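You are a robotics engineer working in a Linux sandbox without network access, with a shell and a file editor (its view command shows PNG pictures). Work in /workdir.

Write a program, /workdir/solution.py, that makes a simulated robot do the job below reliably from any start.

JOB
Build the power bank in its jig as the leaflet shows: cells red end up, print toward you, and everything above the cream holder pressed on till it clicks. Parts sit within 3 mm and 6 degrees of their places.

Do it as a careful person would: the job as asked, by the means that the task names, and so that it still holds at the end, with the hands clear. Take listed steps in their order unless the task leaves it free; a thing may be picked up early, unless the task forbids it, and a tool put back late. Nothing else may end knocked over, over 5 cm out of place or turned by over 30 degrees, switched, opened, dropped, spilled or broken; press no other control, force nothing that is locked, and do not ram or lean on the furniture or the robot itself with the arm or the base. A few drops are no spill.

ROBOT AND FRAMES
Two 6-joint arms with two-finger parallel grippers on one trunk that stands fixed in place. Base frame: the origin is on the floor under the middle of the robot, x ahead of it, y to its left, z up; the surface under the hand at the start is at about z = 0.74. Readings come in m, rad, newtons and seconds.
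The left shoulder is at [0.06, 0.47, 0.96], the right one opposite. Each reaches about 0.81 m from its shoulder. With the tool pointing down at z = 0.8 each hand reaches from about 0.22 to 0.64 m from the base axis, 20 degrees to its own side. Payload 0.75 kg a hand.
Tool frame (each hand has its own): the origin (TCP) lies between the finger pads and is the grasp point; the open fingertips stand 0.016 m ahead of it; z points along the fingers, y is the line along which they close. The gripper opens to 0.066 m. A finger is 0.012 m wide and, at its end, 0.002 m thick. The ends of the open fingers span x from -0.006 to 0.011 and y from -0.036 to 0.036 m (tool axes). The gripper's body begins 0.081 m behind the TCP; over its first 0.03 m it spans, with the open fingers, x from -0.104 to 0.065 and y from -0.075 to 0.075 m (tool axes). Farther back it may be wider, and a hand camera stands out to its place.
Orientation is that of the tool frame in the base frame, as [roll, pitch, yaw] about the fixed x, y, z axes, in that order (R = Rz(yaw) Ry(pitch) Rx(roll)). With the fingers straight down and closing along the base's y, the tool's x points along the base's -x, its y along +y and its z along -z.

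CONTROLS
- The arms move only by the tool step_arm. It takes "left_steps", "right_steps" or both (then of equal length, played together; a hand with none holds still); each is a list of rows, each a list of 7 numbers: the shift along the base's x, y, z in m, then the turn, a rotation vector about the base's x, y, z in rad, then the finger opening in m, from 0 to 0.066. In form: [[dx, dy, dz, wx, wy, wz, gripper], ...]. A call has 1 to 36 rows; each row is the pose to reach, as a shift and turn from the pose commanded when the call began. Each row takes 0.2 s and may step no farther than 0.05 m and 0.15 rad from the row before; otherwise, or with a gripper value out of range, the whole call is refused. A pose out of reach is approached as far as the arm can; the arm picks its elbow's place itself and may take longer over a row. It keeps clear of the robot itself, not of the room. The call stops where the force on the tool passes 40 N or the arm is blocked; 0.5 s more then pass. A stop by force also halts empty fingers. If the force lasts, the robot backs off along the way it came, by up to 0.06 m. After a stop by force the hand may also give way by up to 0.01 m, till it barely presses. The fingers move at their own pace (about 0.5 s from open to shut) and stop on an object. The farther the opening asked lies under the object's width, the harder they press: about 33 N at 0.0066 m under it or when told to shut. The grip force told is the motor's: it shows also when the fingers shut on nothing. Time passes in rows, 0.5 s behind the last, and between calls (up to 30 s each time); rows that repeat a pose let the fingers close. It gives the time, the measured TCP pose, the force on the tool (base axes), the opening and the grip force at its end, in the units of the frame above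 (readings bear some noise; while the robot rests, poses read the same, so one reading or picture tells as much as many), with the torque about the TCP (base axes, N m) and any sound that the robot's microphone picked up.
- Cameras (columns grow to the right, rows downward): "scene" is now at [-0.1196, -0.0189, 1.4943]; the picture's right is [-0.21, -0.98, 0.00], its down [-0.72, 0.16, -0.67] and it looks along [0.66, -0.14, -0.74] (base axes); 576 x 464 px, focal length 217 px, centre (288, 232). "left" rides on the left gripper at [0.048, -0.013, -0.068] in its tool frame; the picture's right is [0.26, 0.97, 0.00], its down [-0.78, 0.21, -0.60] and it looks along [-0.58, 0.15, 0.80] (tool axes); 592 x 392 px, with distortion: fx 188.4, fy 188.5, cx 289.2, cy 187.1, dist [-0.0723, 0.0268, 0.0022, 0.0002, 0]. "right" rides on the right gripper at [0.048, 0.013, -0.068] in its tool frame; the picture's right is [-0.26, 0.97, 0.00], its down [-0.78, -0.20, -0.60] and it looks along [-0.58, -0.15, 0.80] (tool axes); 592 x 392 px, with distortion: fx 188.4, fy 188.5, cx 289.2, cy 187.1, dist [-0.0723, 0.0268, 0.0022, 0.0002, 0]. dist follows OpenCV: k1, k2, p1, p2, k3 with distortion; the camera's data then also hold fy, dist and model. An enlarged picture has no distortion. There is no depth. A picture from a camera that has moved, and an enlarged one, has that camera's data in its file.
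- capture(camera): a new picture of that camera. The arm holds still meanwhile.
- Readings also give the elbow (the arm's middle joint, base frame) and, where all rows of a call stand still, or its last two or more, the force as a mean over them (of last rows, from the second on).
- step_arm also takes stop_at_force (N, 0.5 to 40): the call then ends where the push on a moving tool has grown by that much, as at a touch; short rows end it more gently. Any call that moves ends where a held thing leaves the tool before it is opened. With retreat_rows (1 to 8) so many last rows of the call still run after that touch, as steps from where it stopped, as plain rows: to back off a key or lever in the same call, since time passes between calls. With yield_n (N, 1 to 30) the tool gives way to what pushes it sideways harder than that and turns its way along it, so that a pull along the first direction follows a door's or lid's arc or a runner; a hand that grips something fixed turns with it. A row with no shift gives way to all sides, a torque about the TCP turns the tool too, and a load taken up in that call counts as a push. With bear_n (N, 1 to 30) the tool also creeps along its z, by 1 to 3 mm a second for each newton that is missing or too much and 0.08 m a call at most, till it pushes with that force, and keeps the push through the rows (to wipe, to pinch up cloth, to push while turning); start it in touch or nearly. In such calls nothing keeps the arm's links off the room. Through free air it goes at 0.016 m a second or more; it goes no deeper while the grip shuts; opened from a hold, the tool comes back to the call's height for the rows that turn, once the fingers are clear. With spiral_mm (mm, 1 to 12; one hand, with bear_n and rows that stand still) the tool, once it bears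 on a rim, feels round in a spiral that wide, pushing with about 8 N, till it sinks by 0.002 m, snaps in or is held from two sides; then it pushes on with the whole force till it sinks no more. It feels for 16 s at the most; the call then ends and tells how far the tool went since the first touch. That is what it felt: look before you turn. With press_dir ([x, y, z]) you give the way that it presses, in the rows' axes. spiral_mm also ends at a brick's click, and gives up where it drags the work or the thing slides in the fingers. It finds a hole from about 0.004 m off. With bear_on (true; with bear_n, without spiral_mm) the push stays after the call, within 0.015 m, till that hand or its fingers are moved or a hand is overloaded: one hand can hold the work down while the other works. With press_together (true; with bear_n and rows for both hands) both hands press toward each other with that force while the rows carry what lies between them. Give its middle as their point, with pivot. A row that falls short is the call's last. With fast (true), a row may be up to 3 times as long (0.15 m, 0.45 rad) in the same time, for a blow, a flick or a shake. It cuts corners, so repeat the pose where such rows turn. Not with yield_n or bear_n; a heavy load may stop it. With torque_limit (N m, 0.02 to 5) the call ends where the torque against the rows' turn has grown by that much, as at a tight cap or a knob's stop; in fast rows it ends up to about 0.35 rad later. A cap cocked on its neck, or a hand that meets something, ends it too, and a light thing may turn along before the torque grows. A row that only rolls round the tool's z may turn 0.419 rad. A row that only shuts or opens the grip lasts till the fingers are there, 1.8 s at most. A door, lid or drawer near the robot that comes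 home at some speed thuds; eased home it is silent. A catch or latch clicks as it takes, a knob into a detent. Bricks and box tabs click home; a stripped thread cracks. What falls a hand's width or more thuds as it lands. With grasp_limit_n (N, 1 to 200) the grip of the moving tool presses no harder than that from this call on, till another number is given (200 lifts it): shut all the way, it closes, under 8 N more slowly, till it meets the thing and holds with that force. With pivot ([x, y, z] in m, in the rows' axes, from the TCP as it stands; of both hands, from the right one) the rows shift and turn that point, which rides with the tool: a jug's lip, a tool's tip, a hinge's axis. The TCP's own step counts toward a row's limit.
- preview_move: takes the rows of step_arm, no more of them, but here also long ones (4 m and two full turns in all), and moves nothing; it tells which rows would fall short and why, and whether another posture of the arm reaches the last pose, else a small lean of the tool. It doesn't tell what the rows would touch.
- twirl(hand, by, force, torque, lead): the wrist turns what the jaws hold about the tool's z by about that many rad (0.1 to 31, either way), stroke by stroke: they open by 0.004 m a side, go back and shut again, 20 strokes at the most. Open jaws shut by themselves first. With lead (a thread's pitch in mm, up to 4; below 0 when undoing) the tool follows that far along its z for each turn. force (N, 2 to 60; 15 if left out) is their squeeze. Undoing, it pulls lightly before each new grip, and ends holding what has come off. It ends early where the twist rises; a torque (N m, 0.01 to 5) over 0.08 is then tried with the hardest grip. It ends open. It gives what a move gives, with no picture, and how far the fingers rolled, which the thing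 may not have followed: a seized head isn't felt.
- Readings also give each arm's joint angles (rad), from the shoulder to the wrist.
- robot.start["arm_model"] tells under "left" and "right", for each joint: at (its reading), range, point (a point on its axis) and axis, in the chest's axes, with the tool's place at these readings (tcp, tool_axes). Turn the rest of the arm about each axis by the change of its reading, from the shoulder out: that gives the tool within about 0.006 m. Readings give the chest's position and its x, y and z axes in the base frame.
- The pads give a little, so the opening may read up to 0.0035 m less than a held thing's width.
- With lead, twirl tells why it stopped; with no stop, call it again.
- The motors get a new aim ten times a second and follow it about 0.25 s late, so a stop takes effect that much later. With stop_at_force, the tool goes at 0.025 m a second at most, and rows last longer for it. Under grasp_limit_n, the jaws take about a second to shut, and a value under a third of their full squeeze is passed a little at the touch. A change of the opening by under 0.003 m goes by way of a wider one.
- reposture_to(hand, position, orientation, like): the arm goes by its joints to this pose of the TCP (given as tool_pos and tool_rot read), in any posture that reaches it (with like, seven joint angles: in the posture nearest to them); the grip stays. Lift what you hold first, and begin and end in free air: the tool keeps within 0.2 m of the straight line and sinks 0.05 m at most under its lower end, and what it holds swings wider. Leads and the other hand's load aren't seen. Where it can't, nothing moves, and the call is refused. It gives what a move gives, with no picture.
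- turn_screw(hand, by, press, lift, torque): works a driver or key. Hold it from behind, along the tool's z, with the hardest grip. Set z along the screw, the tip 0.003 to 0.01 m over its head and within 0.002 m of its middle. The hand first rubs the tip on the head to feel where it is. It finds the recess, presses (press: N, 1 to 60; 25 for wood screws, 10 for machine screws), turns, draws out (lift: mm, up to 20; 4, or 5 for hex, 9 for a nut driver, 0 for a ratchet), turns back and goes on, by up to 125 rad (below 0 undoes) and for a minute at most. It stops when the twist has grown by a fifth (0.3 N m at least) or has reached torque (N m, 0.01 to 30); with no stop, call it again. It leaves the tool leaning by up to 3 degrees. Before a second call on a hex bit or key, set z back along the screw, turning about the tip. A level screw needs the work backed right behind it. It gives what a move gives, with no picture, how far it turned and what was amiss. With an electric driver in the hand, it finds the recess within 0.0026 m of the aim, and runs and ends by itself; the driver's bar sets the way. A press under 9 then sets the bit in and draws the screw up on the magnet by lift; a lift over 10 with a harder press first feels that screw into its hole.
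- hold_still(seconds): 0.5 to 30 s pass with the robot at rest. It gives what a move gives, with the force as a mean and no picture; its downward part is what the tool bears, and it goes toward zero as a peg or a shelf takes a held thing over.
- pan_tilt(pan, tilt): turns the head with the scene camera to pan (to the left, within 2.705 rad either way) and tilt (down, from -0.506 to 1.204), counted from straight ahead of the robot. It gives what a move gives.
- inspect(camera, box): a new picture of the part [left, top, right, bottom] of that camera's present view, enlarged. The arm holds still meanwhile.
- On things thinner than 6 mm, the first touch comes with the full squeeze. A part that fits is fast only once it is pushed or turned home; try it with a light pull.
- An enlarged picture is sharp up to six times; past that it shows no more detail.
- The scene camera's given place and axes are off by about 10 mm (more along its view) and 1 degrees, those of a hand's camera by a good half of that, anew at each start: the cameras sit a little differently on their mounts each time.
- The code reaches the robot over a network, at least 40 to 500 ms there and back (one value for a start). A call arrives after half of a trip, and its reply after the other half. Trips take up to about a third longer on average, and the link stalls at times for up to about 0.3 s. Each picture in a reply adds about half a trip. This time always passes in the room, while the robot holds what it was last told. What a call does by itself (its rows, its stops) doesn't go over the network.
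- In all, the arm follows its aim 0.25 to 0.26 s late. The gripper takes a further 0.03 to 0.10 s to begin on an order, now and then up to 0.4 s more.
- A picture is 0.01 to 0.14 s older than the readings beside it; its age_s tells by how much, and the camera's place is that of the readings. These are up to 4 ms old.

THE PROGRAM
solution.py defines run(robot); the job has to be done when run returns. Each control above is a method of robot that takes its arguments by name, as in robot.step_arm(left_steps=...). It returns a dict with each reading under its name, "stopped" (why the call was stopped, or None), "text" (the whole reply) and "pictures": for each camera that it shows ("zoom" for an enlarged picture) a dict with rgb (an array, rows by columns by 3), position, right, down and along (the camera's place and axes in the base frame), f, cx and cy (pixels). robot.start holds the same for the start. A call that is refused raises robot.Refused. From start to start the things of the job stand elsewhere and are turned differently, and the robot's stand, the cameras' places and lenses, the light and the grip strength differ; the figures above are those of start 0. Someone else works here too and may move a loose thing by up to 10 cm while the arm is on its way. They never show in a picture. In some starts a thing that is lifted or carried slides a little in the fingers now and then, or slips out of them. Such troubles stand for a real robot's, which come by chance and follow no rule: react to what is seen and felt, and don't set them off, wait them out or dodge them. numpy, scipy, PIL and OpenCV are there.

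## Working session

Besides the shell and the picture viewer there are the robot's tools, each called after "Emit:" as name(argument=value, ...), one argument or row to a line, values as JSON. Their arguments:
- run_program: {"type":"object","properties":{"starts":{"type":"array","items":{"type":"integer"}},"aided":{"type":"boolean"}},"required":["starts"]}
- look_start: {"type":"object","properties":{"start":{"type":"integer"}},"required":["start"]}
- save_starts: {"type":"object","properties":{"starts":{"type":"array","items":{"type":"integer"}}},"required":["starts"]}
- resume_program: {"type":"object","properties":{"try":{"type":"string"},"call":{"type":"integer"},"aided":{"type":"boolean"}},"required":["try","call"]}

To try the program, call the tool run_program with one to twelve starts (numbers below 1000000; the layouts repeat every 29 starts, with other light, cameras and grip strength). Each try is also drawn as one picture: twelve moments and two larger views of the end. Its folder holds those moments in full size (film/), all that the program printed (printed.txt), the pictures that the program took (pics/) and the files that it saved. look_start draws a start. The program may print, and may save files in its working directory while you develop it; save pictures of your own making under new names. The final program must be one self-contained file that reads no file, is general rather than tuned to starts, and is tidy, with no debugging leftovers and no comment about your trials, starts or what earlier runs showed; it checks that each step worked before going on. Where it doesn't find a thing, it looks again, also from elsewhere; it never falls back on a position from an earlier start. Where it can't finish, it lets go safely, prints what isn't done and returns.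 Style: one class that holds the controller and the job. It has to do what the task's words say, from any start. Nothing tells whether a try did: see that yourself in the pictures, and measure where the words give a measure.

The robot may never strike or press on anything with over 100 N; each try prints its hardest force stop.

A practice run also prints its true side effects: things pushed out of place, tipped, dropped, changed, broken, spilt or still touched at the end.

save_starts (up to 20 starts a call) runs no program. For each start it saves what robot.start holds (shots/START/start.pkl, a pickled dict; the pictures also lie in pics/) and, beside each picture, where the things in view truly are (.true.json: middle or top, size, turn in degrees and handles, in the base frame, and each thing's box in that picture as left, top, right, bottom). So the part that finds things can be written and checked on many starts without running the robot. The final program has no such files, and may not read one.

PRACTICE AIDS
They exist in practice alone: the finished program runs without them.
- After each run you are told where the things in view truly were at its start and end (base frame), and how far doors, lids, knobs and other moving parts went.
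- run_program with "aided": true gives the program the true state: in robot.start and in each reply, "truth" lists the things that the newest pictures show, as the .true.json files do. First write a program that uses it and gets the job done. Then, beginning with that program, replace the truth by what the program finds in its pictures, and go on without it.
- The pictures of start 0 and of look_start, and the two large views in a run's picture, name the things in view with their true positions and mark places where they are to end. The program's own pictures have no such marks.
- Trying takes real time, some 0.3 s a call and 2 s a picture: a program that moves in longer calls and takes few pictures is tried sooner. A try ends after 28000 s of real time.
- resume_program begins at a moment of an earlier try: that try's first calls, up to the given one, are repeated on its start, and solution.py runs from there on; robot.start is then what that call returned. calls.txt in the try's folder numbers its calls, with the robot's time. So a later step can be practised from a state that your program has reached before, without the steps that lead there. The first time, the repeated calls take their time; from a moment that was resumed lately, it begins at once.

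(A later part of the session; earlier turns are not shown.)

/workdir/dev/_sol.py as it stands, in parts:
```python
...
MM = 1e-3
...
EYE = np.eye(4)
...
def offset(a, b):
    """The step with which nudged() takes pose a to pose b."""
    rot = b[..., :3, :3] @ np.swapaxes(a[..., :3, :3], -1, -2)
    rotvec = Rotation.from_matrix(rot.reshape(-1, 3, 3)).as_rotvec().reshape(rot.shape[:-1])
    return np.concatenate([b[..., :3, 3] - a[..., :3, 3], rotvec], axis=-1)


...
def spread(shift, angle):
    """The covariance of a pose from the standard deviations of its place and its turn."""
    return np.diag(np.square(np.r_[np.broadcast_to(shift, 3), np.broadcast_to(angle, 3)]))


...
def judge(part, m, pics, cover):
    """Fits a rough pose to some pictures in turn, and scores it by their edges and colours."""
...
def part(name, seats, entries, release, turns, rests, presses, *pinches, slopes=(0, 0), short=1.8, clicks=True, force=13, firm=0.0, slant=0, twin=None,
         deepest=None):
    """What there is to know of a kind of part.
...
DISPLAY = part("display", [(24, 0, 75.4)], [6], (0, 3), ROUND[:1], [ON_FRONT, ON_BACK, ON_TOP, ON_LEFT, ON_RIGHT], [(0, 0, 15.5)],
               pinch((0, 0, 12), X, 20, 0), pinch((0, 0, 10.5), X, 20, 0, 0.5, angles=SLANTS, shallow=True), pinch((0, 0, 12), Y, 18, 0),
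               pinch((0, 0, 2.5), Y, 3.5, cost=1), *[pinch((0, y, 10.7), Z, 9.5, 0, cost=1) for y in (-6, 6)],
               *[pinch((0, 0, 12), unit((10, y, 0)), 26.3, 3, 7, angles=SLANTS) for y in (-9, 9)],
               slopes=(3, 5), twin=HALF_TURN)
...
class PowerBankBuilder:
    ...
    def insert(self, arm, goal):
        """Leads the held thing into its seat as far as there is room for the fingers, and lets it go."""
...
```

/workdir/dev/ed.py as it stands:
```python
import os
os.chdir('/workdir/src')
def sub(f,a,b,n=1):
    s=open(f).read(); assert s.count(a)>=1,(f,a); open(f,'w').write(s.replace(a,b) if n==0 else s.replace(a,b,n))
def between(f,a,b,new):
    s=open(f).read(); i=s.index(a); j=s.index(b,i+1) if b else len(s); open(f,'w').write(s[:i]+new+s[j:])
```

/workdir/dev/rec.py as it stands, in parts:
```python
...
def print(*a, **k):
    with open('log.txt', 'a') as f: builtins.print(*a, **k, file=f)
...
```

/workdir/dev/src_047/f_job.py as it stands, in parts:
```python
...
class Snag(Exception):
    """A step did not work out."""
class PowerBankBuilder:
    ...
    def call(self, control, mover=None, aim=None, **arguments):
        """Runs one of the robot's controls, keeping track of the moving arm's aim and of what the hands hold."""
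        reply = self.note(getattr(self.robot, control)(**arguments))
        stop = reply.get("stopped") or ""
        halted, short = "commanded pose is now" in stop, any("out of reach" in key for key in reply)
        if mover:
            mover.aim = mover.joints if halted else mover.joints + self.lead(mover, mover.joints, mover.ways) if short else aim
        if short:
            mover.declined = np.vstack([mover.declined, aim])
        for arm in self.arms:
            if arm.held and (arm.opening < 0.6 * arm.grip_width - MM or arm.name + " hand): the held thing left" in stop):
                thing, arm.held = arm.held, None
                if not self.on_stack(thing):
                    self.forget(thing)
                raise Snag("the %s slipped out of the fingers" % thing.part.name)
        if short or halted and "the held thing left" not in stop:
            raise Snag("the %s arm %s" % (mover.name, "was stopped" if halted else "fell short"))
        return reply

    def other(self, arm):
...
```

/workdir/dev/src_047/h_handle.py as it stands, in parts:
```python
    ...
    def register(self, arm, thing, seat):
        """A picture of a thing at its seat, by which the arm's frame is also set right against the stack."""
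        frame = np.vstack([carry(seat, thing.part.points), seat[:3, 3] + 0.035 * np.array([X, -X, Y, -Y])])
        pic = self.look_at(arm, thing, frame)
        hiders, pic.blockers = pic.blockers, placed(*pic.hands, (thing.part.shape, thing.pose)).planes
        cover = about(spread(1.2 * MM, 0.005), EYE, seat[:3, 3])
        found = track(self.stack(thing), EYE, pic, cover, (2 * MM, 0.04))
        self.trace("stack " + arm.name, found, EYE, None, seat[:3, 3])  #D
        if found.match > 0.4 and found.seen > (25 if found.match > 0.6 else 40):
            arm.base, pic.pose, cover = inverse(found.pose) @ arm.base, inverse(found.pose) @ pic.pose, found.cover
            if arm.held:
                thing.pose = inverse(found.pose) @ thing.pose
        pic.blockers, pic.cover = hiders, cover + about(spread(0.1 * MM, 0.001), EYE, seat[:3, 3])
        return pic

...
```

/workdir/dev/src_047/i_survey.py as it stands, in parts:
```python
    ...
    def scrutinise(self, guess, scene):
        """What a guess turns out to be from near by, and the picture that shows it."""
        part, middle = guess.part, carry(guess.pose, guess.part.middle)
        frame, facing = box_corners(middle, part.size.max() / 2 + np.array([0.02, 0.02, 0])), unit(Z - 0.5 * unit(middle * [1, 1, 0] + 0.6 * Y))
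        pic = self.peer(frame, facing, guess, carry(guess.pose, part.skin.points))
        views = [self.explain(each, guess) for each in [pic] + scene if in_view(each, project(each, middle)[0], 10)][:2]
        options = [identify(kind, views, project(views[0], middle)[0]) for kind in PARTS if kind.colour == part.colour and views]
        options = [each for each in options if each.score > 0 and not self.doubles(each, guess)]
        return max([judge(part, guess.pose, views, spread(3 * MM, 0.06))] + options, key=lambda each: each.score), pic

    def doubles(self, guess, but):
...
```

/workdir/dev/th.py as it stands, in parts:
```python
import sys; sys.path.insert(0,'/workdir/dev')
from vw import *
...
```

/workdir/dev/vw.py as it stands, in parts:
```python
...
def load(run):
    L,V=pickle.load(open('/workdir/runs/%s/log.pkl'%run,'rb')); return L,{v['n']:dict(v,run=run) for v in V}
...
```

```bash
cd /workdir/src; cat e_parts.py
```

```text
# ---------------------------------------------------------------- the station and the parts
# The station's frame has its origin on the mat under the middle of the jig, x to the robot's right,
# y away from it and z up. A part's frame lies the same way when it is seated, with z = 0 at its foot.

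TABLE = -8 * MM
AREA = np.array([(-0.6, -0.45), (0.6, 0.18)])
CELL_SPOTS = [(x, y) for y in (22, -22) for x in (-39, -13, 13, 39)]
PORTS = (-37, -17, 3)

BASE = shape(
    box(116, 68, (3.6, 22), "black", 0.1), *[bore(x, y, 22, 19.05) for x, y in CELL_SPOTS],
    *[rod(x, 0, (22, 56), 7.6, "black", 0, (1,)) + rod(x, 0, (56, 68), 4.5, "black", 0, ()) for x in (-52.5, 52.5)])
STATION = shape(
    box(800, (-215, 105), (-8, -0.1), "mat", 1),
    *[box(x, 84, (0, 3.3), "silver", 0.1) for x in both_sides(63.6, 72)],
    *[box(x, y, (0, 3.3), "silver", 0.1) for x in both_sides(30, 63.6) for y in both_sides(38.9, 46)],
    *[box(around(-282, 196), around(y, 32), (0, 16), "grey", 0.3) for y in (-110, -175)],
    *[box(around(-190, 84), around(y, 20), (0, 14), "grey", 0.3) + bore(-216, y, 14, 5.7) + bore(-164, y, 14, 5.7) for y in (20, -40)],
    box(around(-70, 80), around(-160, 26), (0, 10), "grey", 0.3), window(-70, -160, 10, 25.2, 5.7),
    box(around(45, 32), around(-160, 26), (0, 10), "grey", 0.3), window(45, -160, 10, 14, 5.2),
    *[box(around(x, 26), around(-170, 20), (0, 12), "grey", 0.3) + window(x, -170, 12, 13.3, 5.6) for x in (115, 160, 205)],
    *[box(around(x, 7), around(-15, 70), (0, 7), "black", 0.3) for x in (-361, -309)],
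    box(116, 68, (3.6, 22), "black", 0.1), *[bore(x, y, 22, 19.05) for x, y in CELL_SPOTS])
MAT, FIXTURES = shape(STATION.solids[:1]), shape(STATION.solids[1:])
# The table, the leaflet and the walls; in the robot's frame, the platform that bears the arms and the room that the robot keeps round it.
ROOM = shape(*[box(*spans, None)[-1:] for spans in ((1800, (-700, 400), (-200, -8)), ((-262, 245), (121, 220), (-8, 330)),
                                                    ((-900, -700), (-700, 400), (-8, 900)), (1800, (290, 400), (-8, 900)))])
WALLS = shape(ROOM.solids[1:])
HEADROOM = shape(box(1400, (-450, 180), (-200, 92), None)[-1:])
PLATFORM = shape(box((-300, 170), 1300, (775, 840), None)[-1:])
BODY = shape(box((-300, 188), 1300, (700, 850), None)[-1:], *[box((-30, 150), around(y, 180), (700, 1000), None)[-1:] for y in (-470, 470)])

SHAPES = dict(
    cell=shape(rod(0, 0, (0, 65), 18.5, "teal", 2.5), patch(20, 20, (55.5, 61.5), "red"), disc(65.15, 13.9, "red"), disc(65.15, 6.6, "silver"), patch(14, 14, 1, None, True)),
    holder=shape(box(114, 66, (0, 7), "cream"), box(39.8, 13.9, (7, 16.8), "cream"), window(0, 0, 16.8, 25, 5.2),
                 *[bore(x, y, 7, 19.9) for x, y in CELL_SPOTS], *[bore(x, 0, 7, 5.7) for x in (-52.5, 52.5)],
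                 *[bore(x, y, 7, 4.5) for x in (-26, 26) for y in (-22, 22)]),
    rail=shape(box(100, 12, (12.5, 21), "red", 0.8), *[rod(x, 0, (0.4, 12.5), 3.8, "silver", 1, (-1,)) for x in (-26, 26)],
               *[window(x, 0, 12.2, 9, 9, -1, "silver") + bore(x, 0, 21, 4) for x in (-39, -13, 13, 39)]),
    board=shape(box(96, 27, (7.1, 8.6), "green"), box(24, 4.5, (0, 7.1), "black"),
                *[box(around(x, 14.4), 7, (8.6, 23), "silver") + window(x, 0, 23, 12.7, 4.9) for x in PORTS],
                box(around(24, 18), 7.7, (8.6, 15.7), "black"), box(around(41.8, 6.5), 6.5, (8.6, 13.1), "silver"),
                rod(41.8, 0, (13.1, 24.7), 3.2, "black", 1, (1,))),
    display=shape(box(20, 18, (6.5, 15.5), "white", 0.7), box(12, 3.5, (0, 6.5), "gold", 0.4), window(0, 0, 15.5, 17.8, 15.85, 1, "glass"),
                  window(0, -6.4, 15.5, 15.8, 1.4, 1, "azure")),
    shell=shape(*[box(124, y, (0, 88), "slate") for y in both_sides(35, 38)], *[box(x, 76, (0, 88), "slate") for x in both_sides(59, 62)]),
    lid=shape(box(124, 76, (5, 8), "black", 0.2), box(117, 69, (0, 5), "black"), box(55, around(19.2, 11), (5, 21.5), "black", 3),
              *[window(x, 0, 8, 15.7, 8.5) for x in PORTS], window(23.9, 0, 8, 18.8, 16.5), bore(41.6, 0, 8, 11.8)),
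    button=shape(rod(0, 0, (0, 14), 10, "orange", 0.9)),
    plug=shape(box(16, 9, (12, 20), "white", 0.8), box(12, 4.6, (0.5, 12), "white", 0.2)))


ROUND = pose(turn(np.outer(np.arange(0, 360, 15) * DEG, Z)))
HALF_TURN = ROUND[12]
# Points on a cell's red band and red top, and their normals.
RED_END = (np.vstack([carry(ROUND, np.array(point) * MM) for point in ((9.25, 0, 54), (9.25, 0, 58.5), (9.25, 0, 63), (5.1, 0, 65))]),
           np.vstack([carry(ROUND, normal) for normal in (X, X, X, Z)]))
STRIPE = np.array([(x, -6.4, 15.5) for x in np.linspace(-7, 7, 15)]) * MM
PRINT = np.array([(x, -38, z) for z in range(44, 62, 2) for x in np.linspace(-30, 30, 100)]) * MM
UPRIGHT, ON_FRONT, ON_BACK, ON_TOP = pose(turn(np.outer(np.array([0, 90, -90, 180]) * DEG, X)))
ON_LEFT, ON_RIGHT = pose(turn(np.outer(np.array([-90, 90]) * DEG, Y)))
# The ways in which a loose part may lie, as turns in degrees from upright.
TILTS = {name: [a * X for a in about_x] + [a * Y for a in about_y] for name, about_x, about_y in (
    ("cell", (0, 90, 180), ()), ("holder", (0,), ()), ("rail", (0, 90, 180), ()), ("board", (0, 30, -30, 130, -130, 180), ()),
    ("display", (0, 50, -50, 90, -90, 180), (50, -50, 90, -90)), ("shell", (0,), ()), ("lid", (0,), ()), ("button", (0, 90), ()), ("plug", (0, 85, 180), (85,)))}
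SPARES = np.array([2.2, 4, 7]) * MM
# How a part may lean toward the robot as it enters its seat.
LEANS = np.array([0, 4, 8, 12]) * DEG
# Where a grasp does not fit as it is, it may be taken higher, or turned about the vertical, or leaning: rise, twist, lean and cost.
EASINGS = [(rise * MM, twist * DEG, lean * DEG, 2 * rise + (abs(twist) + abs(lean)) / 6 + 6 * bool(twist or lean) + (twist / 15) ** 2)
           for twist, lean in [(0, 0)] + [(side * twist, side * lean) for twist, lean in ((0, 10), (15, 0), (0, 20), (30, 0), (0, 30), (45, 0)) for side in (1, -1)]
           for rise in (0, 1.5, 3)]
# The stroke that finds a way in: how far under the rim, how far short and how much of the slope.
STROKE = ((-2.5, 1, 1), (0, 1, 1), (2, 1, 1), (3.5, 0.8, 1), (5, 0.6, 1), (6, 0.3, 0.9), (7, 0, 0.6), (8, 0, 0.3))
# How far a thing may have slid, or have gone astray: shift and turn.
SLID, ASTRAY = (2.5 * MM, 0.07), (7 * MM, 0.25)
AWKWARD = 24
TRIES, MOST_SNAGS = 10, 40
LEVERAGE, BOLDNESS = 0.26, (1, 1.15, 1.5)
RUN_IN, LIFT, HOVER, PROUD = 40 * MM, 40 * MM, 12 * MM, 2 * MM


def gap_cost(gaps):
    return np.where(gaps > -1.2 * MM, 10 * np.exp(-np.maximum(gaps / (1.2 * MM), -1)), np.inf)


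def cheapest(costs, most=25):
    order = np.argsort(costs)[:most]
    return order[np.isfinite(costs[order])]


def pinch(at, axis, width, bite=2, cost=0.0, skews=(0,), angles=range(0, 360, 15), shallow=False):
    """Grasps, from all sides, that close along an axis on a point; the tips pass it by bite.

    In a shallow grasp it is the tips' lowest corner that comes to the point."""
    rows = []
    for angle in angles:
        z = turn(axis * angle * DEG) @ (X if axis is Z else -Z)
        for y in (axis, -axis):
            for skew in skews:
                rot = np.column_stack([np.cross(y, z), y, z]) @ turn(X * skew * DEG)
                tip = TIP_EDGES[int(rot[2, 0] < 0)] if shallow else PAD
                rows.append((pose(rot, np.array(at) * MM + rot @ (bite * MM * Z - tip)), width * MM, cost + 0.1 * abs(skew)))
    return rows


def unlike(turns, tilts, step):
    """The tilts, each turned about the vertical in steps of degrees, but for those that look like an earlier one."""
    kept = []
    for m in (pose(turn(np.outer(np.arange(0, 360, step) * DEG, Z)))[:, None] @ tilts).reshape(-1, 4, 4):
        if not kept or apart(Record(turns=turns), m, np.array(kept)).min() > 4 * DEG:
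            kept.append(m)
    return np.array(kept)


def part(name, seats, entries, release, turns, rests, presses, *pinches, slopes=(0, 0), short=1.8, clicks=True, force=13, firm=0.0, slant=0, twin=None,
         deepest=None):
    """What there is to know of a kind of part.

    It has to find its way in at the entries, in mm over the seat; it lands short of them by some mm, its foot sloping by
    so many degrees along x and y. It may be let go between the two heights of release, and is then pressed home at the
    presses, with the force at most and the share firm of it at least, by fingers that slant by so many degrees. It looks
    alike after its turns, has the outline of its twin and lies safely on its rests."""
    body = SHAPES[name]
    grasps, widths, costs = map(np.array, zip(*[row for rows in pinches for row in rows]))
    own = placed((body, EYE))
    free, dense = hand_gaps(grasps, widths, own) > -1.2 * MM, surface(body, 3000).points
    for width in set(widths):
        free[widths == width] &= distances(carry(inverse(grasps[widths == width]), dense), placed((fingers_shape(width), EYE)), MM).min(1) > -0.7 * MM
    end_on = (np.linalg.norm(carry(grasps, MOUNT[:3, 3] * [1, 0, 1])[:, :2], axis=1) < 0.018) & (body.size[2] > 3 * body.size[0])
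    grasps, widths, costs = grasps[free], widths[free], (costs + 2 * end_on)[free]
    room = [np.min([hand_gaps(grasps @ pose(at=-back * Z), np.minimum(widths + 2 * spare, WIDEST), own) for back in (0, 0.008, 0.02)], 0) for spare in SPARES]
    attitudes = unlike(turns, pose(turn(np.array(TILTS[name]) * DEG)), 7.5 if body.size.max() > 0.03 else 15)
    return Record(name=name, shape=body, colour=body.solids[0].colour, middle=body.middle, size=body.size, skin=surface(body, 500),
                  points=np.vstack([s.corners for s in body.solids] + [body.edges[::4, :3], surface(body, 150).points]),
                  turns=turns, twin=twin, attitudes=attitudes, rests=unlike(turns, np.array(rests), 15),
                  grasps=grasps, widths=widths, costs=costs, room=np.array(room), passes={},
                  seats=pose(at=np.array(seats) * MM), entries=np.array(entries) * MM, release=np.array(release) * MM,
                  slopes=np.array(slopes) * DEG, short=short * MM, presses=np.array(presses) * MM, clicks=clicks, force=force, firm=firm,
                  slant=slant * DEG, deepest=(deepest or min(release[1] + 1.5, entries[-1] - 0.6)) * MM)


HALF, SLANTS = range(0, 181, 15), (-75, -60, -45, 45, 60, 75)
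CELL = part("cell", [(x, y, 4) for x, y in CELL_SPOTS], [18], (0, 8), ROUND, [UPRIGHT], [(0, 0, 65)],
            *[pinch((0, 0, z), X, 18.5, bite, angles=HALF) for z, bite in ((57, 3), (36, 4), (14, 4))],
            slopes=(3, 4), clicks=False, firm=0.35, twin=shifted(ON_TOP, 65 * MM * Z))
HOLDER = part("holder", [(0, 0, 56)], [13], (9.5, 10), ROUND[::12], [UPRIGHT], [(16, 0, 16.8), (-16, 0, 16.8)],
              pinch((0, 0, 13.5), X, 39.8, 1), *[pinch((x, 0, 13.5), Y, 13.9, 1, cost=0.02 * x) for x in (0, 13)],
              short=0.4, clicks=False, firm=0.35)
RAIL = part("rail", [(0, y, 56.8) for y in (-22, 22)], [5.8], (0, 3), ROUND[::12], [ON_FRONT, ON_TOP], [(-26, 0, 21), (26, 0, 21)],
            pinch((44, 0, 18), Y, 12, cost=1, skews=(0, -5, 5)), *[pinch((x, 0, 17.5), Y, 12, cost=0.015 * x) for x in (0, 26)],
            *[pinch((x, 0, 16.7), Z, 8.8, cost=0.015 * x) for x in (0, 13, 41)], pinch((26, 0, 5), X, 3.8, 2, 7, angles=range(105, 256, 15)),
            short=1.2)
BOARD = part("board", [(0, 0, 65.7)], [7], (0, 3), ROUND[:1], [UPRIGHT], [(3, 0, 23)],
             pinch((-17, 0, 19), X, 54.4, 1), *[pinch((x, 0, 17.5), Y, 7, cost=0.015 * abs(x)) for x in PORTS],
             *[pinch((x, 0, 7.85), Y, 27, 4, cost=1) for x in (-30, 30)], *[pinch((x, y, 7.85), Z, 1.5, 1, cost=1.5) for x in (-30, 30) for y in (-9, 9)],
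             slopes=(1.5, 5), twin=HALF_TURN)
DISPLAY = part("display", [(24, 0, 75.4)], [6], (0, 3), ROUND[:1], [ON_FRONT, ON_BACK, ON_TOP, ON_LEFT, ON_RIGHT], [(0, 0, 15.5)],
               pinch((0, 0, 12), X, 20, 0), pinch((0, 0, 10.5), X, 20, 0, 0.5, angles=SLANTS, shallow=True), pinch((0, 0, 12), Y, 18, 0),
               pinch((0, 0, 2.5), Y, 3.5, cost=1), *[pinch((0, y, 10.7), Z, 9.5, 0, cost=1) for y in (-6, 6)],
               *[pinch((0, 0, 12), unit((10, y, 0)), 26.3, 3, 7, angles=SLANTS) for y in (-9, 9)],
               slopes=(3, 5), twin=HALF_TURN)
SHELL = part("shell", [(0, 0, 3.6)], [60, 18.4], (0, 8), ROUND[:1], [UPRIGHT], [(0, -36.5, 88), (0, 36.5, 88)],
             *[pinch((x, y, 79), X, 3, cost=0.03 * abs(y)) for x in (-60.5, 60.5) for y in (-18, 0, 18)],
             *[pinch((x, y, 79), Y, 3, cost=0.03 * abs(x)) for x in (-30, 0, 30) for y in (-36.5, 36.5)],
             twin=HALF_TURN)
LID = part("lid", [(0, 0, 86.6)], [5], (0, 3), ROUND[:1], [UPRIGHT], [(-4, -9, 8), (0, 19.2, 21.5)],
           pinch((0, 19.2, 16), X, 55, 1), *[pinch((x, 19.2, 16), Y, 11, cost=0.02 * abs(x)) for x in (-18, 0, 18)],
           *[pinch((x, -15, 4), Z, 8, 1, cost=2) for x in (-52, 52)], slopes=(1.5, 2), force=19.5, firm=1)
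BUTTON = part("button", [(41.8, 0, 85.3)], [9.2], (0, 5), ROUND, [UPRIGHT, ON_TOP, ON_FRONT], [(0, 0, 14)],
              pinch((0, 0, 10), X, 10, angles=HALF), pinch((0, 0, 5), X, 10, angles=HALF), pinch((0, 0, 7), Z, 14, 1, cost=1, angles=(0,)),
              slopes=(3, 4), slant=55, twin=shifted(ON_TOP, 14 * MM * Z))
PLUG = part("plug", [(x, 0, 83.6) for x in PORTS], [5], (0, 2), ROUND[::12], [ON_FRONT, ON_TOP], [(0, 0, 20)],
            pinch((0, 0, 16.5), X, 16, 1), pinch((0, 0, 16.5), X, 16, 0.5, 2, angles=SLANTS, shallow=True), pinch((0, 0, 16), Y, 9, 1, 4),
            pinch((0, 0, 4), Y, 4.7, 1, cost=1), pinch((0, 0, 10), Z, 19.7, 1, cost=1), deepest=4.8)
PARTS = (CELL, HOLDER, RAIL, BOARD, DISPLAY, SHELL, LID, BUTTON, PLUG)


def bearable(part, point):
    """How hard a seated part may be pressed at a point; what rides on the board must not lever it off its header."""
    return min(part.force, LEVERAGE / max(abs(point[0]), MM)) if part in (DISPLAY, BUTTON, PLUG) else part.force
```

```bash
cd /workdir/dev; cat > /tmp/e.py <<'EOF'
import sys; sys.path.insert(0,'/workdir/dev')
from ed import *
sub('i_survey.py','''        return max([judge(part, guess.pose, views, spread(3 * MM, 0.06))] + options, key=lambda each: each.score), pic
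''','''        options.insert(0, judge(part, guess.pose, views, spread(3 * MM, 0.06)))
        favour = 0.2 * all(thing is guess for thing in self.things if thing.part is DISPLAY)
        return max(options, key=lambda each: each.score + favour * (each.part is DISPLAY)), pic
''')
sub('i_survey.py','''        """What a guess turns out to be from near by, and the picture that shows it."""''','''        """What a guess turns out to be from near by, and the picture that shows it.

        A display's side passes for a plug, so a display gets the benefit of the doubt while no other is known."""''')
sub('f_job.py','''                raise Snag("the %s slipped out of the fingers" % thing.part.name)
''','''                raise Snag("the %s slipped out of the fingers" % thing.part.name)
            if arm.held and arm.opening < min(0.85 * arm.grip_width, arm.grip_width - 5.5 * MM):
                arm.grip_width = arm.opening + MM
                raise Snag("the %s has turned in the fingers" % arm.held.part.name)
''')
EOF
./py /tmp/e.py; cat > /tmp/a5.py <<'EOF'
import sys,pickle,glob; sys.path.insert(0,'/workdir/dev')
from vw import *
for d in sorted(glob.glob('/workdir/runs/047_*')):
    run=d.split('/')[-1]
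    L,V=load(run)
    out=[]
    for h in ('left','right'):
        first=None
        for e in L:
            if h+'_gripper_width' not in e: continue
            w,f=e[h+'_gripper_width']*1e3,e.get(h+'_grip_force',0)
            if f>15 and w>0.8:
                if first is None: first=(e['n'],w); low=w
                low=min(low,w)
            else:
                if first and first[1]-low>1.2: out.append((h[0],first[0],round(first[1],1),round(low,1)))
                first=None
    print(run,out)
EOF
timeout 200 ./py /tmp/a5.py; grep -h "opening" ../runs/047_*/log.txt | awk '{d=$2-$4; k=$4; if(!(k in m)||d<m[k])m[k]=d; n[k]++} END{for(k in m)print k,m[k],n[k]}' | sort -n | tr '\n' ';'
```

```text
047_start406 []
047_start407 []
047_start408 []
047_start409 []
047_start413 []
047_start415 [('l', 686, 25.5, 17.0)]
047_start416 []
047_start417 []
047_start418 []
047_start419 []
047_start424 []
047_start433 []
3.0 -0.8 18;3.5 -1.5 6;3.8 -1.6 3;4.7 -1.5 14;7.0 -1.2 12;8.0 -0.1 1;8.8 -1.6 20;9.0 -9 11;10.0 -9.9 15;11.0 -2.4 4;12.0 -1.4 41;13.9 -1.3 2;16.0 -16 43;18.0 -1.6 10;18.5 -2 155;19.7 -0.9 1;20.0 -1.4 7;26.3 -0.8 3;27.0 -1.5 11;39.8 -1.2 21;54.4 -1.5 12;55.0 -0.4 14;
```

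```bash
cd /workdir/runs; grep -n -B6 "out of reach" 047_start417/log.txt 047_start424/log.txt 047_start406/log.txt | cut -c1-190 | head -60
```

```text
047_start417/log.txt-684-   sunk [ 1.6 -1.8 -0.6] [ 5. -4.  2.] [3.4, 2.1, 2.6]
047_start417/log.txt-685-   1147 stack right 0.91/52 [ 1.3 -1.  -2.9] [147.  18.   2.] sd [1.5 0.2 0.9] [ 2. 17.  3.]
047_start417/log.txt-686-   1147   thing 0.57/228 [-0.4 -0.4  0.2] [-73.  -3.   5.] sd [0.2 0.2 0.8] [11. 15.  4.]
047_start417/log.txt-687-   seated 0.57 [ -0.4  -0.4   0.2 -73.3  -2.8   4.9]
047_start417/log.txt-688-   1152 stack right 0.61/128 [0.9 0.6 2.4] [-155.  -20.    5.] sd [0.4 0.4 0.3] [3. 8. 5.]
047_start417/log.txt-689-   press lid [-4. -9. 95.] tilt 25 roll 0
047_start417/log.txt:690:Snag: the way leads out of reach.
--
047_start417/log.txt-836-  move right seat 20.5
047_start417/log.txt-837-   lowest 0.0 [3.5 3.6 3.9 4.1 4.4 4.6 4.9 5.1 5.4]
047_start417/log.txt-838-   1418 stack right 0.66/211 [-1.7  0.5  0.6] [-3.  1.  1.] sd [0.4 0.3 0.2] [3. 2. 3.]
047_start417/log.txt-839-   1418   thing 0.66/70 [-0.3  1.1 -0.1] [ 34.  -3. -11.] sd [0.6 0.2 0.3] [ 7. 10. 10.]
047_start417/log.txt-840-   1419 stack left 0.68/348 [0.9 2.7 2.2] [-1. -4.  3.] sd [0.5 0.2 0.2] [2. 2. 1.]
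047_start417/log.txt-841-   1419   thing 0.66/74 [ 0.8 -0.   0.5] [ 13. -82. -13.] sd [1.6 0.4 0.5] [ 7. 11. 12.]
047_start417/log.txt:842:Snag: the way leads out of reach.
--
047_start424/log.txt-541-  move right seat 5.3
047_start424/log.txt-542-   lowest 0.0 [ 7.8  8.1  8.5  8.9  9.3  9.6 10.  10.4 10.8]
047_start424/log.txt-543-   898 stack right 0.66/32 [0.4 1.5 1.5] [-5. -5.  4.] sd [1.  0.5 0.6] [3. 4. 4.]
047_start424/log.txt-544-   898   thing 0.72/267 [ 0.  -0.7  0.9] [-34.   0.  -5.] sd [0.6 0.3 0.4] [5. 5. 5.]
047_start424/log.txt-545-   899 stack left 0.55/207 [-0.7  1.7 -1.5] [-3. -2.  1.] sd [0.7 0.5 0.6] [3. 3. 2.]
047_start424/log.txt-546-   899   thing 0.71/57 [-0.2  1.8  1.1] [132.  23.  -3.] sd [1.7 1.4 1.3] [9. 7. 7.]
047_start424/log.txt:547:Snag: the way leads out of reach.
--
047_start406/log.txt-407-   seated 0.88 [ 0.2 -0.   0.1 -0.1 -2.2 -0.2]
047_start406/log.txt-408-== rail [ 0. 22. 57.] call 664 real 1524 owed 0 try 0
047_start406/log.txt-409-   examined rail 1.73 [-0.1 -1.9  1.8 -1.  -9.4 -5.2] tilt 6
047_start406/log.txt-410-  chart [10.5 13.5]
047_start406/log.txt-411-  start 26.9 left [-43.004  -0.174  16.275] 0.012
047_start406/log.txt-412-   674 far 0.83/99 [-1.3 -0.5  1.9] [-38.  48.  -3.] sd [0.6 0.9 0.6] [11. 16.  1.]
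047_start406/log.txt:413:Snag: the way leads out of reach.
```

```bash
cd /workdir/runs; cat > /tmp/a6.py <<'EOF'
import re,glob,numpy as np
R=[]
for f in sorted(glob.glob('/workdir/runs/047_*/log.txt')):
    step=''
    for l in open(f):
        if l.startswith('=='): step=l.split()[1]
        m=re.match(r'\s+(\d+) stack (\w+) ([\d.]+)/(\d+) \[(.*?)\] \[(.*?)\]',l)
        if m:
            t=np.array(m[5].split(),float); r=np.array(m[6].split(),float)
            R.append((np.linalg.norm(r),np.linalg.norm(t),f.split('/')[-2],step,m[1],m[2],m[3],m[4],t,r))
print(len(R),np.percentile([r[0] for r in R],[50,90,99]),np.percentile([r[1] for r in R],[50,90,99]))
for r in sorted(R,key=lambda r:-r[0])[:25]: print(*[round(x,1) if isinstance(x,float) else x for x in r])
print()
for r in sorted(R,key=lambda r:-r[1])[:12]: print(*[round(x,1) if isinstance(x,float) else x for x in r])
EOF
python3 /tmp/a6.py; grep -n -A22 "^def track" ../src/c_vision.py
```

```text
823 [ 3.16227766  7.05685425 11.32859089] [0.8660254  2.0808652  3.61882141]
156.4 2.6 047_start417 lid 1152 right 0.61 128 [0.9 0.6 2.4] [-155.  -20.    5.]
148.1 3.3 047_start417 lid 1147 right 0.91 52 [ 1.3 -1.  -2.9] [147.  18.   2.]
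50.8 3.7 047_start433 plug 1348 left 0.73 133 [ 0.2 -2.2  3. ] [ 27. -43.  -1.]
43.7 1.2 047_start419 plug 1195 right 0.72 33 [-0.6  0.6 -0.9] [-12.  42.  -1.]
32.4 2.1 047_start416 cell 453 right 0.75 93 [ 0.9 -1.   1.6] [-29.   4.  14.]
27.8 4.3 047_start433 lid 1080 left 0.62 93 [ 1.   0.7 -4.1] [-12.  23. -10.]
14.2 8.0 047_start415 display 733 left 0.74 312 [-2.3 -2.6 -7.2] [-10.  10.  -1.]
13.2 4.9 047_start417 rail 629 right 0.73 141 [4.1 2.6 0.5] [  1.   2. -13.]
11.4 1.7 047_start433 plug 1427 left 0.69 69 [ 0.6 -1.1  1.2] [ 2. -5. 10.]
11.2 1.3 047_start424 cell 277 right 0.74 88 [ 1.1 -0.6  0. ] [-5.  1. 10.]
11.0 1.2 047_start408 cell 393 right 0.77 93 [-0.1 -1.2 -0.3] [-10.  -2.   4.]
10.9 1.6 047_start413 board 830 right 0.71 269 [ 1.1 -0.7 -1. ] [ -3.   3. -10.]
10.8 1.7 047_start413 rail 684 right 0.77 505 [ 1.5  0.  -0.8] [ -1.   4. -10.]
10.8 7.2 047_start415 display 753 left 0.68 356 [1.3 2.1 6.8] [  1. -10.   4.]
10.8 0.4 047_start418 plug 1058 right 0.77 106 [-0.3  0.  -0.2] [-0. -4. 10.]
10.6 0.3 047_start408 plug 1080 right 0.70 83 [-0.2 -0.1 -0.2] [-2. -3. 10.]
10.5 1.9 047_start409 cell 291 right 0.75 39 [ 1.6 -0.9  0.4] [-5. -2. -9.]
10.5 0.7 047_start418 plug 1102 right 0.73 79 [-0.1 -0.1 -0.7] [-1. -3. 10.]
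10.5 1.2 047_start433 shell 993 left 0.66 528 [ 0.8 -0.5 -0.8] [ 1. -3. 10.]
10.4 0.3 047_start416 lid 857 left 0.62 380 [0.1 0.2 0.2] [-0. -3. 10.]
10.2 4.8 047_start418 button 1024 right 0.70 127 [1.1 1.7 4.3] [ 5.  8. -4.]
10.2 0.5 047_start418 plug 1178 left 0.75 284 [0.  0.5 0.1] [-1. -2. 10.]
10.2 1.1 047_start433 rail 705 left 0.72 428 [-0.6 -0.9 -0.2] [-2. -0. 10.]
10.0 2.0 047_start413 cell 441 right 0.75 74 [ 1.5 -0.9 -1. ] [-8.  1. -6.]
9.8 1.7 047_start409 plug 1127 right 0.78 63 [ 1.3  0.2 -1. ] [-5. -6.  6.]

14.2 8.0 047_start415 display 733 left 0.74 312 [-2.3 -2.6 -7.2] [-10.  10.  -1.]
10.8 7.2 047_start415 display 753 left 0.68 356 [1.3 2.1 6.8] [  1. -10.   4.]
5.1 6.0 047_start418 button 1032 right 0.70 112 [ 0.9 -1.7 -5.7] [-1. -4.  3.]
8.1 5.8 047_start417 rail 638 right 0.59 217 [-5.  -2.9 -0.2] [-0. -4.  7.]
13.2 4.9 047_start417 rail 629 right 0.73 141 [4.1 2.6 0.5] [  1.   2. -13.]
10.2 4.8 047_start418 button 1024 right 0.70 127 [1.1 1.7 4.3] [ 5.  8. -4.]
27.8 4.3 047_start433 lid 1080 left 0.62 93 [ 1.   0.7 -4.1] [-12.  23. -10.]
50.8 3.7 047_start433 plug 1348 left 0.73 133 [ 0.2 -2.2  3. ] [ 27. -43.  -1.]
8.8 3.6 047_start416 plug 1016 right 0.65 206 [-1.9  1.3  2.8] [-3.  2.  8.]
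5.1 3.6 047_start417 plug 1419 left 0.68 348 [0.9 2.7 2.2] [-1. -4.  3.]
5.1 3.4 047_start418 button 1012 right 0.75 206 [-1.9  2.7  0.8] [-4. -1. -3.]
148.1 3.3 047_start417 lid 1147 right 0.91 52 [ 1.3 -1.  -2.9] [147.  18.   2.]
198:def track(body, start, pic, cover, *doubts):
199-    """Like locate, but while the shape is not plainly there, it looks farther afield by these shifts and turns."""
200-    best = locate(body, start, pic, cover)
201-    for doubt in doubts:
202-        if best.match < 0.62:
203-            found = locate(body, start, pic, cover + about(spread(*doubt), start, carry(start, body.middle)), 8000)
204-            if found.match > max(best.match + 0.1, 0.55) and found.seen > 0.6 * best.seen:
205-                best = found
206-    return best
```

```bash
cd /workdir/dev; cat > /tmp/e.py <<'EOF'
import sys; sys.path.insert(0,'/workdir/dev')
from ed import *
sub('h_handle.py','''        if found.match > 0.4 and found.seen > (25 if found.match > 0.6 else 40):
''','''        tipped = np.linalg.norm(offset(EYE, found.pose)[3:]) > 0.025
        if found.match > 0.4 and found.seen > (200 if tipped else 25 if found.match > 0.6 else 40):
''')
EOF
./py /tmp/e.py; cd ../runs;  grep -n -B12 "Snag" 047_start416/log.txt | cut -c1-170 | tail -75; for r in 406 416 433 407; do grep -h "lid" 047_start$r/*.txt | grep -i "0\.84" | tail -1 | cut -c1-200; done; ls 047_start406
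```

```text
625-   1004 far 0.77/79 [-1.5 -2.1  0.8] [-46.  24.  12.] sd [1.  0.6 0.6] [ 8. 10. 10.]
626-   1006 near 0.82/62 [0.3 0.2 0.6] [1. 1. 1.] sd [0.8 0.4 0.3] [7. 8. 9.]
627-   1007 at  [ 0.9 -0.2  0.8] [-5. -0. -5.] 
628-   opening 7.8 for 9.0
629-   1010 in hand 0.67/62 [-0.1  0.3 -0.1] [-5. -1.  3.] sd [0.8 0.4 0.2] [ 9. 10. 10.]
630-  move right seat 16.4
631-   lowest 0.0015 [0.3 0.3 0.3 0.3 0.3 0.3 0.5 0.8 1. ]
632-   1016 stack right 0.65/206 [-1.9  1.3  2.8] [-3.  2.  8.] sd [0.3 0.3 0.1] [3. 2. 2.]
633-   1016   thing 0.69/51 [-0.2  0.4 -0.2] [12.  1.  1.] sd [0.7 0.2 0.2] [ 8. 10.  8.]
634-   1017 stack left 0.73/179 [0.3 0.1 0.9] [-2. -3.  1.] sd [0.5 0.3 0.2] [3. 2. 3.]
635-   1017   thing 0.69/49 [ 0.7 -0.1  0.2] [ 0. -5. -1.] sd [0.3 0.1 0.1] [6. 8. 7.]
636-  STOPPED 1026 stopped in row 2 (right hand): the force on the tool passed its limit at 40 N (the readings are from after the stop); the commanded pose is now the mea
637:Snag: the right arm was stopped.
--
691-    F 8.7 [ 0.8  1.2 -1.8] [2.6, 0.4, 15.8]
692-    F 10.8 [ 2.8  1.5 -4.6] [-5.4, -2.2, 16.9]
693-    F 13.0 [ 2.8  1.7 -4.7] [-1.0, -0.5, 19.3]
694-   jab 1114 [ 1.4 -1.9  5.6] [ 1.  9. -4.]
695-   1115 stack right 0.69/192 [-0.2  0.9 -0.2] [ 1. -1. -4.] sd [0.5 0.3 0.1] [3. 2. 3.]
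696-   1115   thing 0.79/14 [-0.  -0.   0.6] [-3. 27. -4.] sd [0.5 0.3 0.2] [29. 15. 22.]
697-   1116 stack left 0.75/188 [-0.8  1.1  0. ] [-1.  1. -3.] sd [0.4 0.3 0.2] [3. 2. 2.]
698-   1116   thing 0.74/53 [-1.2 -0.3  3.6] [ 17. 116.  -0.] sd [1.2 0.3 0.7] [ 8. 11. 13.]
699-   1118 stack right 0.67/176 [-1.   1.2 -0. ] [-4. -0.  2.] sd [0.5 0.3 0.1] [3. 3. 2.]
700-   1118   thing 0.67/24 [ 0.7  0.9 -2.4] [-1.  1. -3.] sd [0.8 0.3 0.3] [15. 12. 14.]
701-   1119 stack left 0.76/193 [ 0.1 -0.   0.1] [-1.  0. -1.] sd [0.4 0.3 0.2] [3. 2. 2.]
702-   1119   thing 0.78/45 [-2.8 -0.1 -0.6] [-34. 258. 113.] sd [1.7 0.3 0.9] [12. 11. 25.]
703:Snag: the way leads out of reach.
--
748-   1208 far 0.74/56 [-1.5 -2.5  1.6] [-24.  25. -43.] sd [1.4 0.6 0.6] [ 8. 15. 16.]
749-   1210 near 0.69/80 [1.3 0.9 0.7] [-3. -7. 11.] sd [0.9 0.4 0.3] [ 8. 11. 10.]
750-   1213 at  [-0.1 -0.1 -0.1] [-1. -1.  4.] 
751-   opening 7.8 for 9.0
752-   1216 in hand 0.74/58 [-1.8 -0.1 -0.5] [ -5.  12. -17.] sd [0.9 0.4 0.3] [ 9.  8. 13.]
753-  move right seat 20.6
754-   lowest 0.0015 [-0.9 -0.7 -0.4 -0.2  0.1  0.3  0.6  0.6  0.6]
755-   1222 stack right 0.70/204 [-0.8 -0.1  2.9] [-1. -0.  4.] sd [0.4 0.3 0.2] [3. 2. 3.]
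756-   1222   thing 0.78/34 [ 2.2  0.1 -0.5] [-12. -62. -75.] sd [1.6 0.4 0.4] [17. 16. 28.]
757-   1223 stack left 0.75/216 [ 0.8 -0.   1. ] [-2. -1.  5.] sd [0.5 0.2 0.2] [2. 3. 1.]
758-   1223   thing 0.75/59 [1.2 0.1 0.4] [ 26. -13.  20.] sd [0.3 0.1 0.1] [6. 8. 8.]
759-  STOPPED 1226 stopped in row 2 (right hand): the force on the tool passed its limit at 40 N (the readings are from after the stop); the commanded pose is now the mea
760:Snag: the right arm was stopped.
calls.txt
film
film.png
log.pkl
log.txt
pics
printed.txt
solution.py
state_0003.pkl
state_0004.pkl
state_0006.pkl
state_0008.pkl
state_0011.pkl
state_0014.pkl
state_0016.pkl
state_0018.pkl
state_0021.pkl
state_0023.pkl
state_0025.pkl
state_0027.pkl
state_0030.pkl
state_0032.pkl
state_0035.pkl
state_0038.pkl
state_0041.pkl
state_0043.pkl
state_0045.pkl
state_0048.pkl
state_0051.pkl
state_0053.pkl
state_0055.pkl
state_0056.pkl
state_0057.pkl
state_0059.pkl
state_0062.pkl
state_0065.pkl
state_0067.pkl
state_0069.pkl
state_0072.pkl
state_0073.pkl
state_0074.pkl
state_0076.pkl
state_0081.pkl
state_0083.pkl
state_0090.pkl
state_0094.pkl
state_0102.pkl
state_0107.pkl
state_0116.pkl
state_0119.pkl
state_0120.pkl
state_0121.pkl
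state_0123.pkl
state_0129.pkl
state_0131.pkl
state_0135.pkl
state_0147.pkl
state_0149.pkl
state_0153.pkl
state_0157.pkl
state_0166.pkl
state_0170.pkl
state_0171.pkl
state_0172.pkl
state_0174.pkl
state_0180.pkl
state_0182.pkl
state_0187.pkl
state_0198.pkl
state_0200.pkl
state_0204.pkl
state_0208.pkl
state_0218.pkl
state_0222.pkl
state_0230.pkl
state_0232.pkl
state_0233.pkl
state_0234.pkl
state_0236.pkl
state_0240.pkl
state_0242.pkl
state_0247.pkl
state_0253.pkl
state_0262.pkl
state_0265.pkl
state_0266.pkl
state_0267.pkl
state_0270.pkl
state_0276.pkl
state_0278.pkl
state_0282.pkl
state_0293.pkl
state_0295.pkl
state_0299.pkl
state_0305.pkl
state_0312.pkl
state_0315.pkl
state_0316.pkl
state_0317.pkl
state_0319.pkl
state_0323.pkl
state_0325.pkl
state_0331.pkl
state_0346.pkl
state_0348.pkl
state_0355.pkl
state_0356.pkl
state_0357.pkl
state_0359.pkl
state_0361.pkl
state_0362.pkl
state_0363.pkl
state_0366.pkl
state_0369.pkl
state_0371.pkl
state_0378.pkl
state_0382.pkl
state_0389.pkl
state_0395.pkl
state_0406.pkl
state_0409.pkl
state_0410.pkl
state_0411.pkl
state_0413.pkl
state_0417.pkl
state_0419.pkl
state_0425.pkl
state_0436.pkl
state_0438.pkl
state_0442.pkl
state_0446.pkl
state_0455.pkl
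state_0460.pkl
state_0472.pkl
state_0474.pkl
state_0475.pkl
state_0476.pkl
state_0478.pkl
state_0482.pkl
state_0484.pkl
state_0489.pkl
state_0502.pkl
state_0504.pkl
state_0508.pkl
state_0512.pkl
state_0521.pkl
state_0526.pkl
state_0534.pkl
state_0536.pkl
state_0537.pkl
state_0538.pkl
state_0540.pkl
state_0543.pkl
state_0545.pkl
state_0550.pkl
state_0561.pkl
state_0565.pkl
state_0566.pkl
state_0567.pkl
state_0570.pkl
state_0572.pkl
state_0573.pkl
state_0574.pkl
state_0576.pkl
state_0581.pkl
state_0583.pkl
state_0591.pkl
state_0600.pkl
state_0602.pkl
state_0606.pkl
state_0612.pkl
state_0617.pkl
state_0620.pkl
state_0621.pkl
state_0622.pkl
state_0624.pkl
state_0627.pkl
state_0629.pkl
state_0636.pkl
state_0641.pkl
state_0644.pkl
state_0646.pkl
state_0651.pkl
state_0656.pkl
state_0664.pkl
state_0666.pkl
state_0667.pkl
state_0668.pkl
state_0671.pkl
state_0674.pkl
state_0678.pkl
state_0679.pkl
state_0680.pkl
state_0683.pkl
state_0687.pkl
state_0697.pkl
state_0698.pkl
state_0699.pkl
state_0702.pkl
state_0704.pkl
state_0705.pkl
state_0706.pkl
state_0708.pkl
state_0711.pkl
state_0713.pkl
state_0723.pkl
state_0727.pkl
state_0731.pkl
state_0733.pkl
state_0739.pkl
state_0745.pkl
state_0751.pkl
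state_0758.pkl
state_0768.pkl
state_0770.pkl
state_0771.pkl
state_0772.pkl
state_0775.pkl
state_0780.pkl
state_0782.pkl
state_0787.pkl
state_0790.pkl
state_0794.pkl
state_0796.pkl
state_0802.pkl
state_0806.pkl
state_0809.pkl
state_0811.pkl
state_0820.pkl
state_0826.pkl
state_0835.pkl
state_0838.pkl
state_0839.pkl
state_0840.pkl
state_0842.pkl
state_0845.pkl
state_0847.pkl
state_0852.pkl
state_0856.pkl
state_0859.pkl
state_0861.pkl
state_0869.pkl
state_0873.pkl
state_0877.pkl
state_0879.pkl
state_0884.pkl
state_0889.pkl
state_0896.pkl
state_0899.pkl
state_0900.pkl
state_0901.pkl
state_0904.pkl
state_0906.pkl
state_0910.pkl
state_0912.pkl
state_0917.pkl
state_0929.pkl
state_0931.pkl
state_0935.pkl
state_0944.pkl
state_0949.pkl
state_0961.pkl
state_0966.pkl
state_0976.pkl
state_0978.pkl
state_0979.pkl
state_0980.pkl
state_0983.pkl
state_0986.pkl
state_0988.pkl
state_0994.pkl
state_1001.pkl
state_1002.pkl
state_1009.pkl
state_1010.pkl
state_1018.pkl
state_1023.pkl
state_1039.pkl
state_1042.pkl
state_1043.pkl
state_1044.pkl
state_1047.pkl
state_1050.pkl
state_1052.pkl
state_1056.pkl
state_1064.pkl
state_1066.pkl
state_1070.pkl
state_1074.pkl
state_1080.pkl
state_1084.pkl
state_1090.pkl
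state_1093.pkl
state_1094.pkl
state_1095.pkl
state_1098.pkl
state_1101.pkl
state_1103.pkl
state_1107.pkl
state_1113.pkl
state_1114.pkl
state_1126.pkl
state_1127.pkl
state_1130.pkl
state_1135.pkl
state_1142.pkl
state_1145.pkl
state_1146.pkl
state_1147.pkl
state_1150.pkl
state_1154.pkl
state_1156.pkl
state_1160.pkl
state_1166.pkl
state_1167.pkl
state_1185.pkl
state_1186.pkl
state_1189.pkl
state_1194.pkl
state_1206.pkl
state_1209.pkl
state_1210.pkl
state_1211.pkl
state_1214.pkl
state_1219.pkl
state_1221.pkl
state_1231.pkl
state_1235.pkl
state_1238.pkl
state_1240.pkl
state_1246.pkl
state_1251.pkl
state_1254.pkl
state_1256.pkl
state_1261.pkl
state_1268.pkl
state_1269.pkl
state_1280.pkl
state_1286.pkl
v0003.png
v0004.png
v0006.png
v0008.png
v0011.png
v0014.png
v0016.png
v0018.png
v0021.png
v0023.png
v0025.png
v0027.png
v0030.png
v0032.png
v0035.png
v0038.png
v0041.png
v0043.png
v0045.png
v0048.png
v0051.png
v0053.png
v0055.png
v0056.png
v0057.png
v0059.png
v0062.png
v0065.png
v0067.png
v0069.png
v0072.png
v0073.png
v0074.png
v0076.png
v0081.png
v0083.png
v0090.png
v0094.png
v0102.png
v0107.png
v0116.png
v0119.png
v0120.png
v0121.png
v0123.png
v0129.png
v0131.png
v0135.png
v0147.png
v0149.png
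v0153.png
v0157.png
v0166.png
v0170.png
v0171.png
v0172.png
v0174.png
v0180.png
v0182.png
v0187.png
v0198.png
v0200.png
v0204.png
v0208.png
v0218.png
v0222.png
v0230.png
v0232.png
v0233.png
v0234.png
v0236.png
v0240.png
v0242.png
v0247.png
v0253.png
v0262.png
v0265.png
v0266.png
v0267.png
v0270.png
v0276.png
v0278.png
v0282.png
v0293.png
v0295.png
v0299.png
v0305.png
v0312.png
v0315.png
v0316.png
v0317.png
v0319.png
v0323.png
v0325.png
v0331.png
v0346.png
v0348.png
v0355.png
v0356.png
v0357.png
v0359.png
v0361.png
v0362.png
v0363.png
v0366.png
v0369.png
v0371.png
v0378.png
v0382.png
v0389.png
v0395.png
v0406.png
v0409.png
v0410.png
v0411.png
v0413.png
v0417.png
v0419.png
v0425.png
v0436.png
v0438.png
v0442.png
v0446.png
v0455.png
v0460.png
v0472.png
v0474.png
v0475.png
v0476.png
v0478.png
v0482.png
v0484.png
v0489.png
v0502.png
v0504.png
v0508.png
v0512.png
v0521.png
v0526.png
v0534.png
v0536.png
v0537.png
v0538.png
v0540.png
v0543.png
v0545.png
v0550.png
v0561.png
v0565.png
v0566.png
v0567.png
v0570.png
v0572.png
v0573.png
v0574.png
v0576.png
v0581.png
v0583.png
v0591.png
v0600.png
v0602.png
v0606.png
v0612.png
v0617.png
v0620.png
v0621.png
v0622.png
v0624.png
v0627.png
v0629.png
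v0636.png
v0641.png
v0644.png
v0646.png
v0651.png
v0656.png
v0664.png
v0666.png
v0667.png
v0668.png
v0671.png
v0674.png
v0678.png
v0679.png
v0680.png
v0683.png
v0687.png
v0697.png
v0698.png
v0699.png
v0702.png
v0704.png
v0705.png
v0706.png
v0708.png
v0711.png
v0713.png
v0723.png
v0727.png
v0731.png
v0733.png
v0739.png
v0745.png
v0751.png
v0758.png
v0768.png
v0770.png
v0771.png
v0772.png
v0775.png
v0780.png
v0782.png
v0787.png
v0790.png
v0794.png
v0796.png
v0802.png
v0806.png
v0809.png
v0811.png
v0820.png
v0826.png
v0835.png
v0838.png
v0839.png
v0840.png
v0842.png
v0845.png
v0847.png
v0852.png
v0856.png
v0859.png
v0861.png
v0869.png
v0873.png
v0877.png
v0879.png
v0884.png
v0889.png
v0896.png
v0899.png
v0900.png
v0901.png
v0904.png
v0906.png
v0910.png
v0912.png
v0917.png
v0929.png
v0931.png
v0935.png
v0944.png
v0949.png
v0961.png
v0966.png
v0976.png
v0978.png
v0979.png
v0980.png
v0983.png
v0986.png
v0988.png
v0994.png
v1001.png
v1002.png
v1009.png
v1010.png
v1018.png
v1023.png
v1039.png
v1042.png
v1043.png
v1044.png
v1047.png
v1050.png
v1052.png
v1056.png
v1064.png
v1066.png
v1070.png
v1074.png
v1080.png
v1084.png
v1090.png
v1093.png
v1094.png
v1095.png
v1098.png
v1101.png
v1103.png
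v1107.png
v1113.png
v1114.png
v1126.png
v1127.png
v1130.png
v1135.png
v1142.png
v1145.png
v1146.png
v1147.png
v1150.png
v1154.png
v1156.png
v1160.png
v1166.png
v1167.png
v1185.png
v1186.png
v1189.png
v1194.png
v1206.png
v1209.png
v1210.png
v1211.png
v1214.png
v1219.png
v1221.png
v1231.png
v1235.png
v1238.png
v1240.png
v1246.png
v1251.png
v1254.png
v1256.png
v1261.png
v1268.png
v1269.png
v1280.png
v1286.png
```

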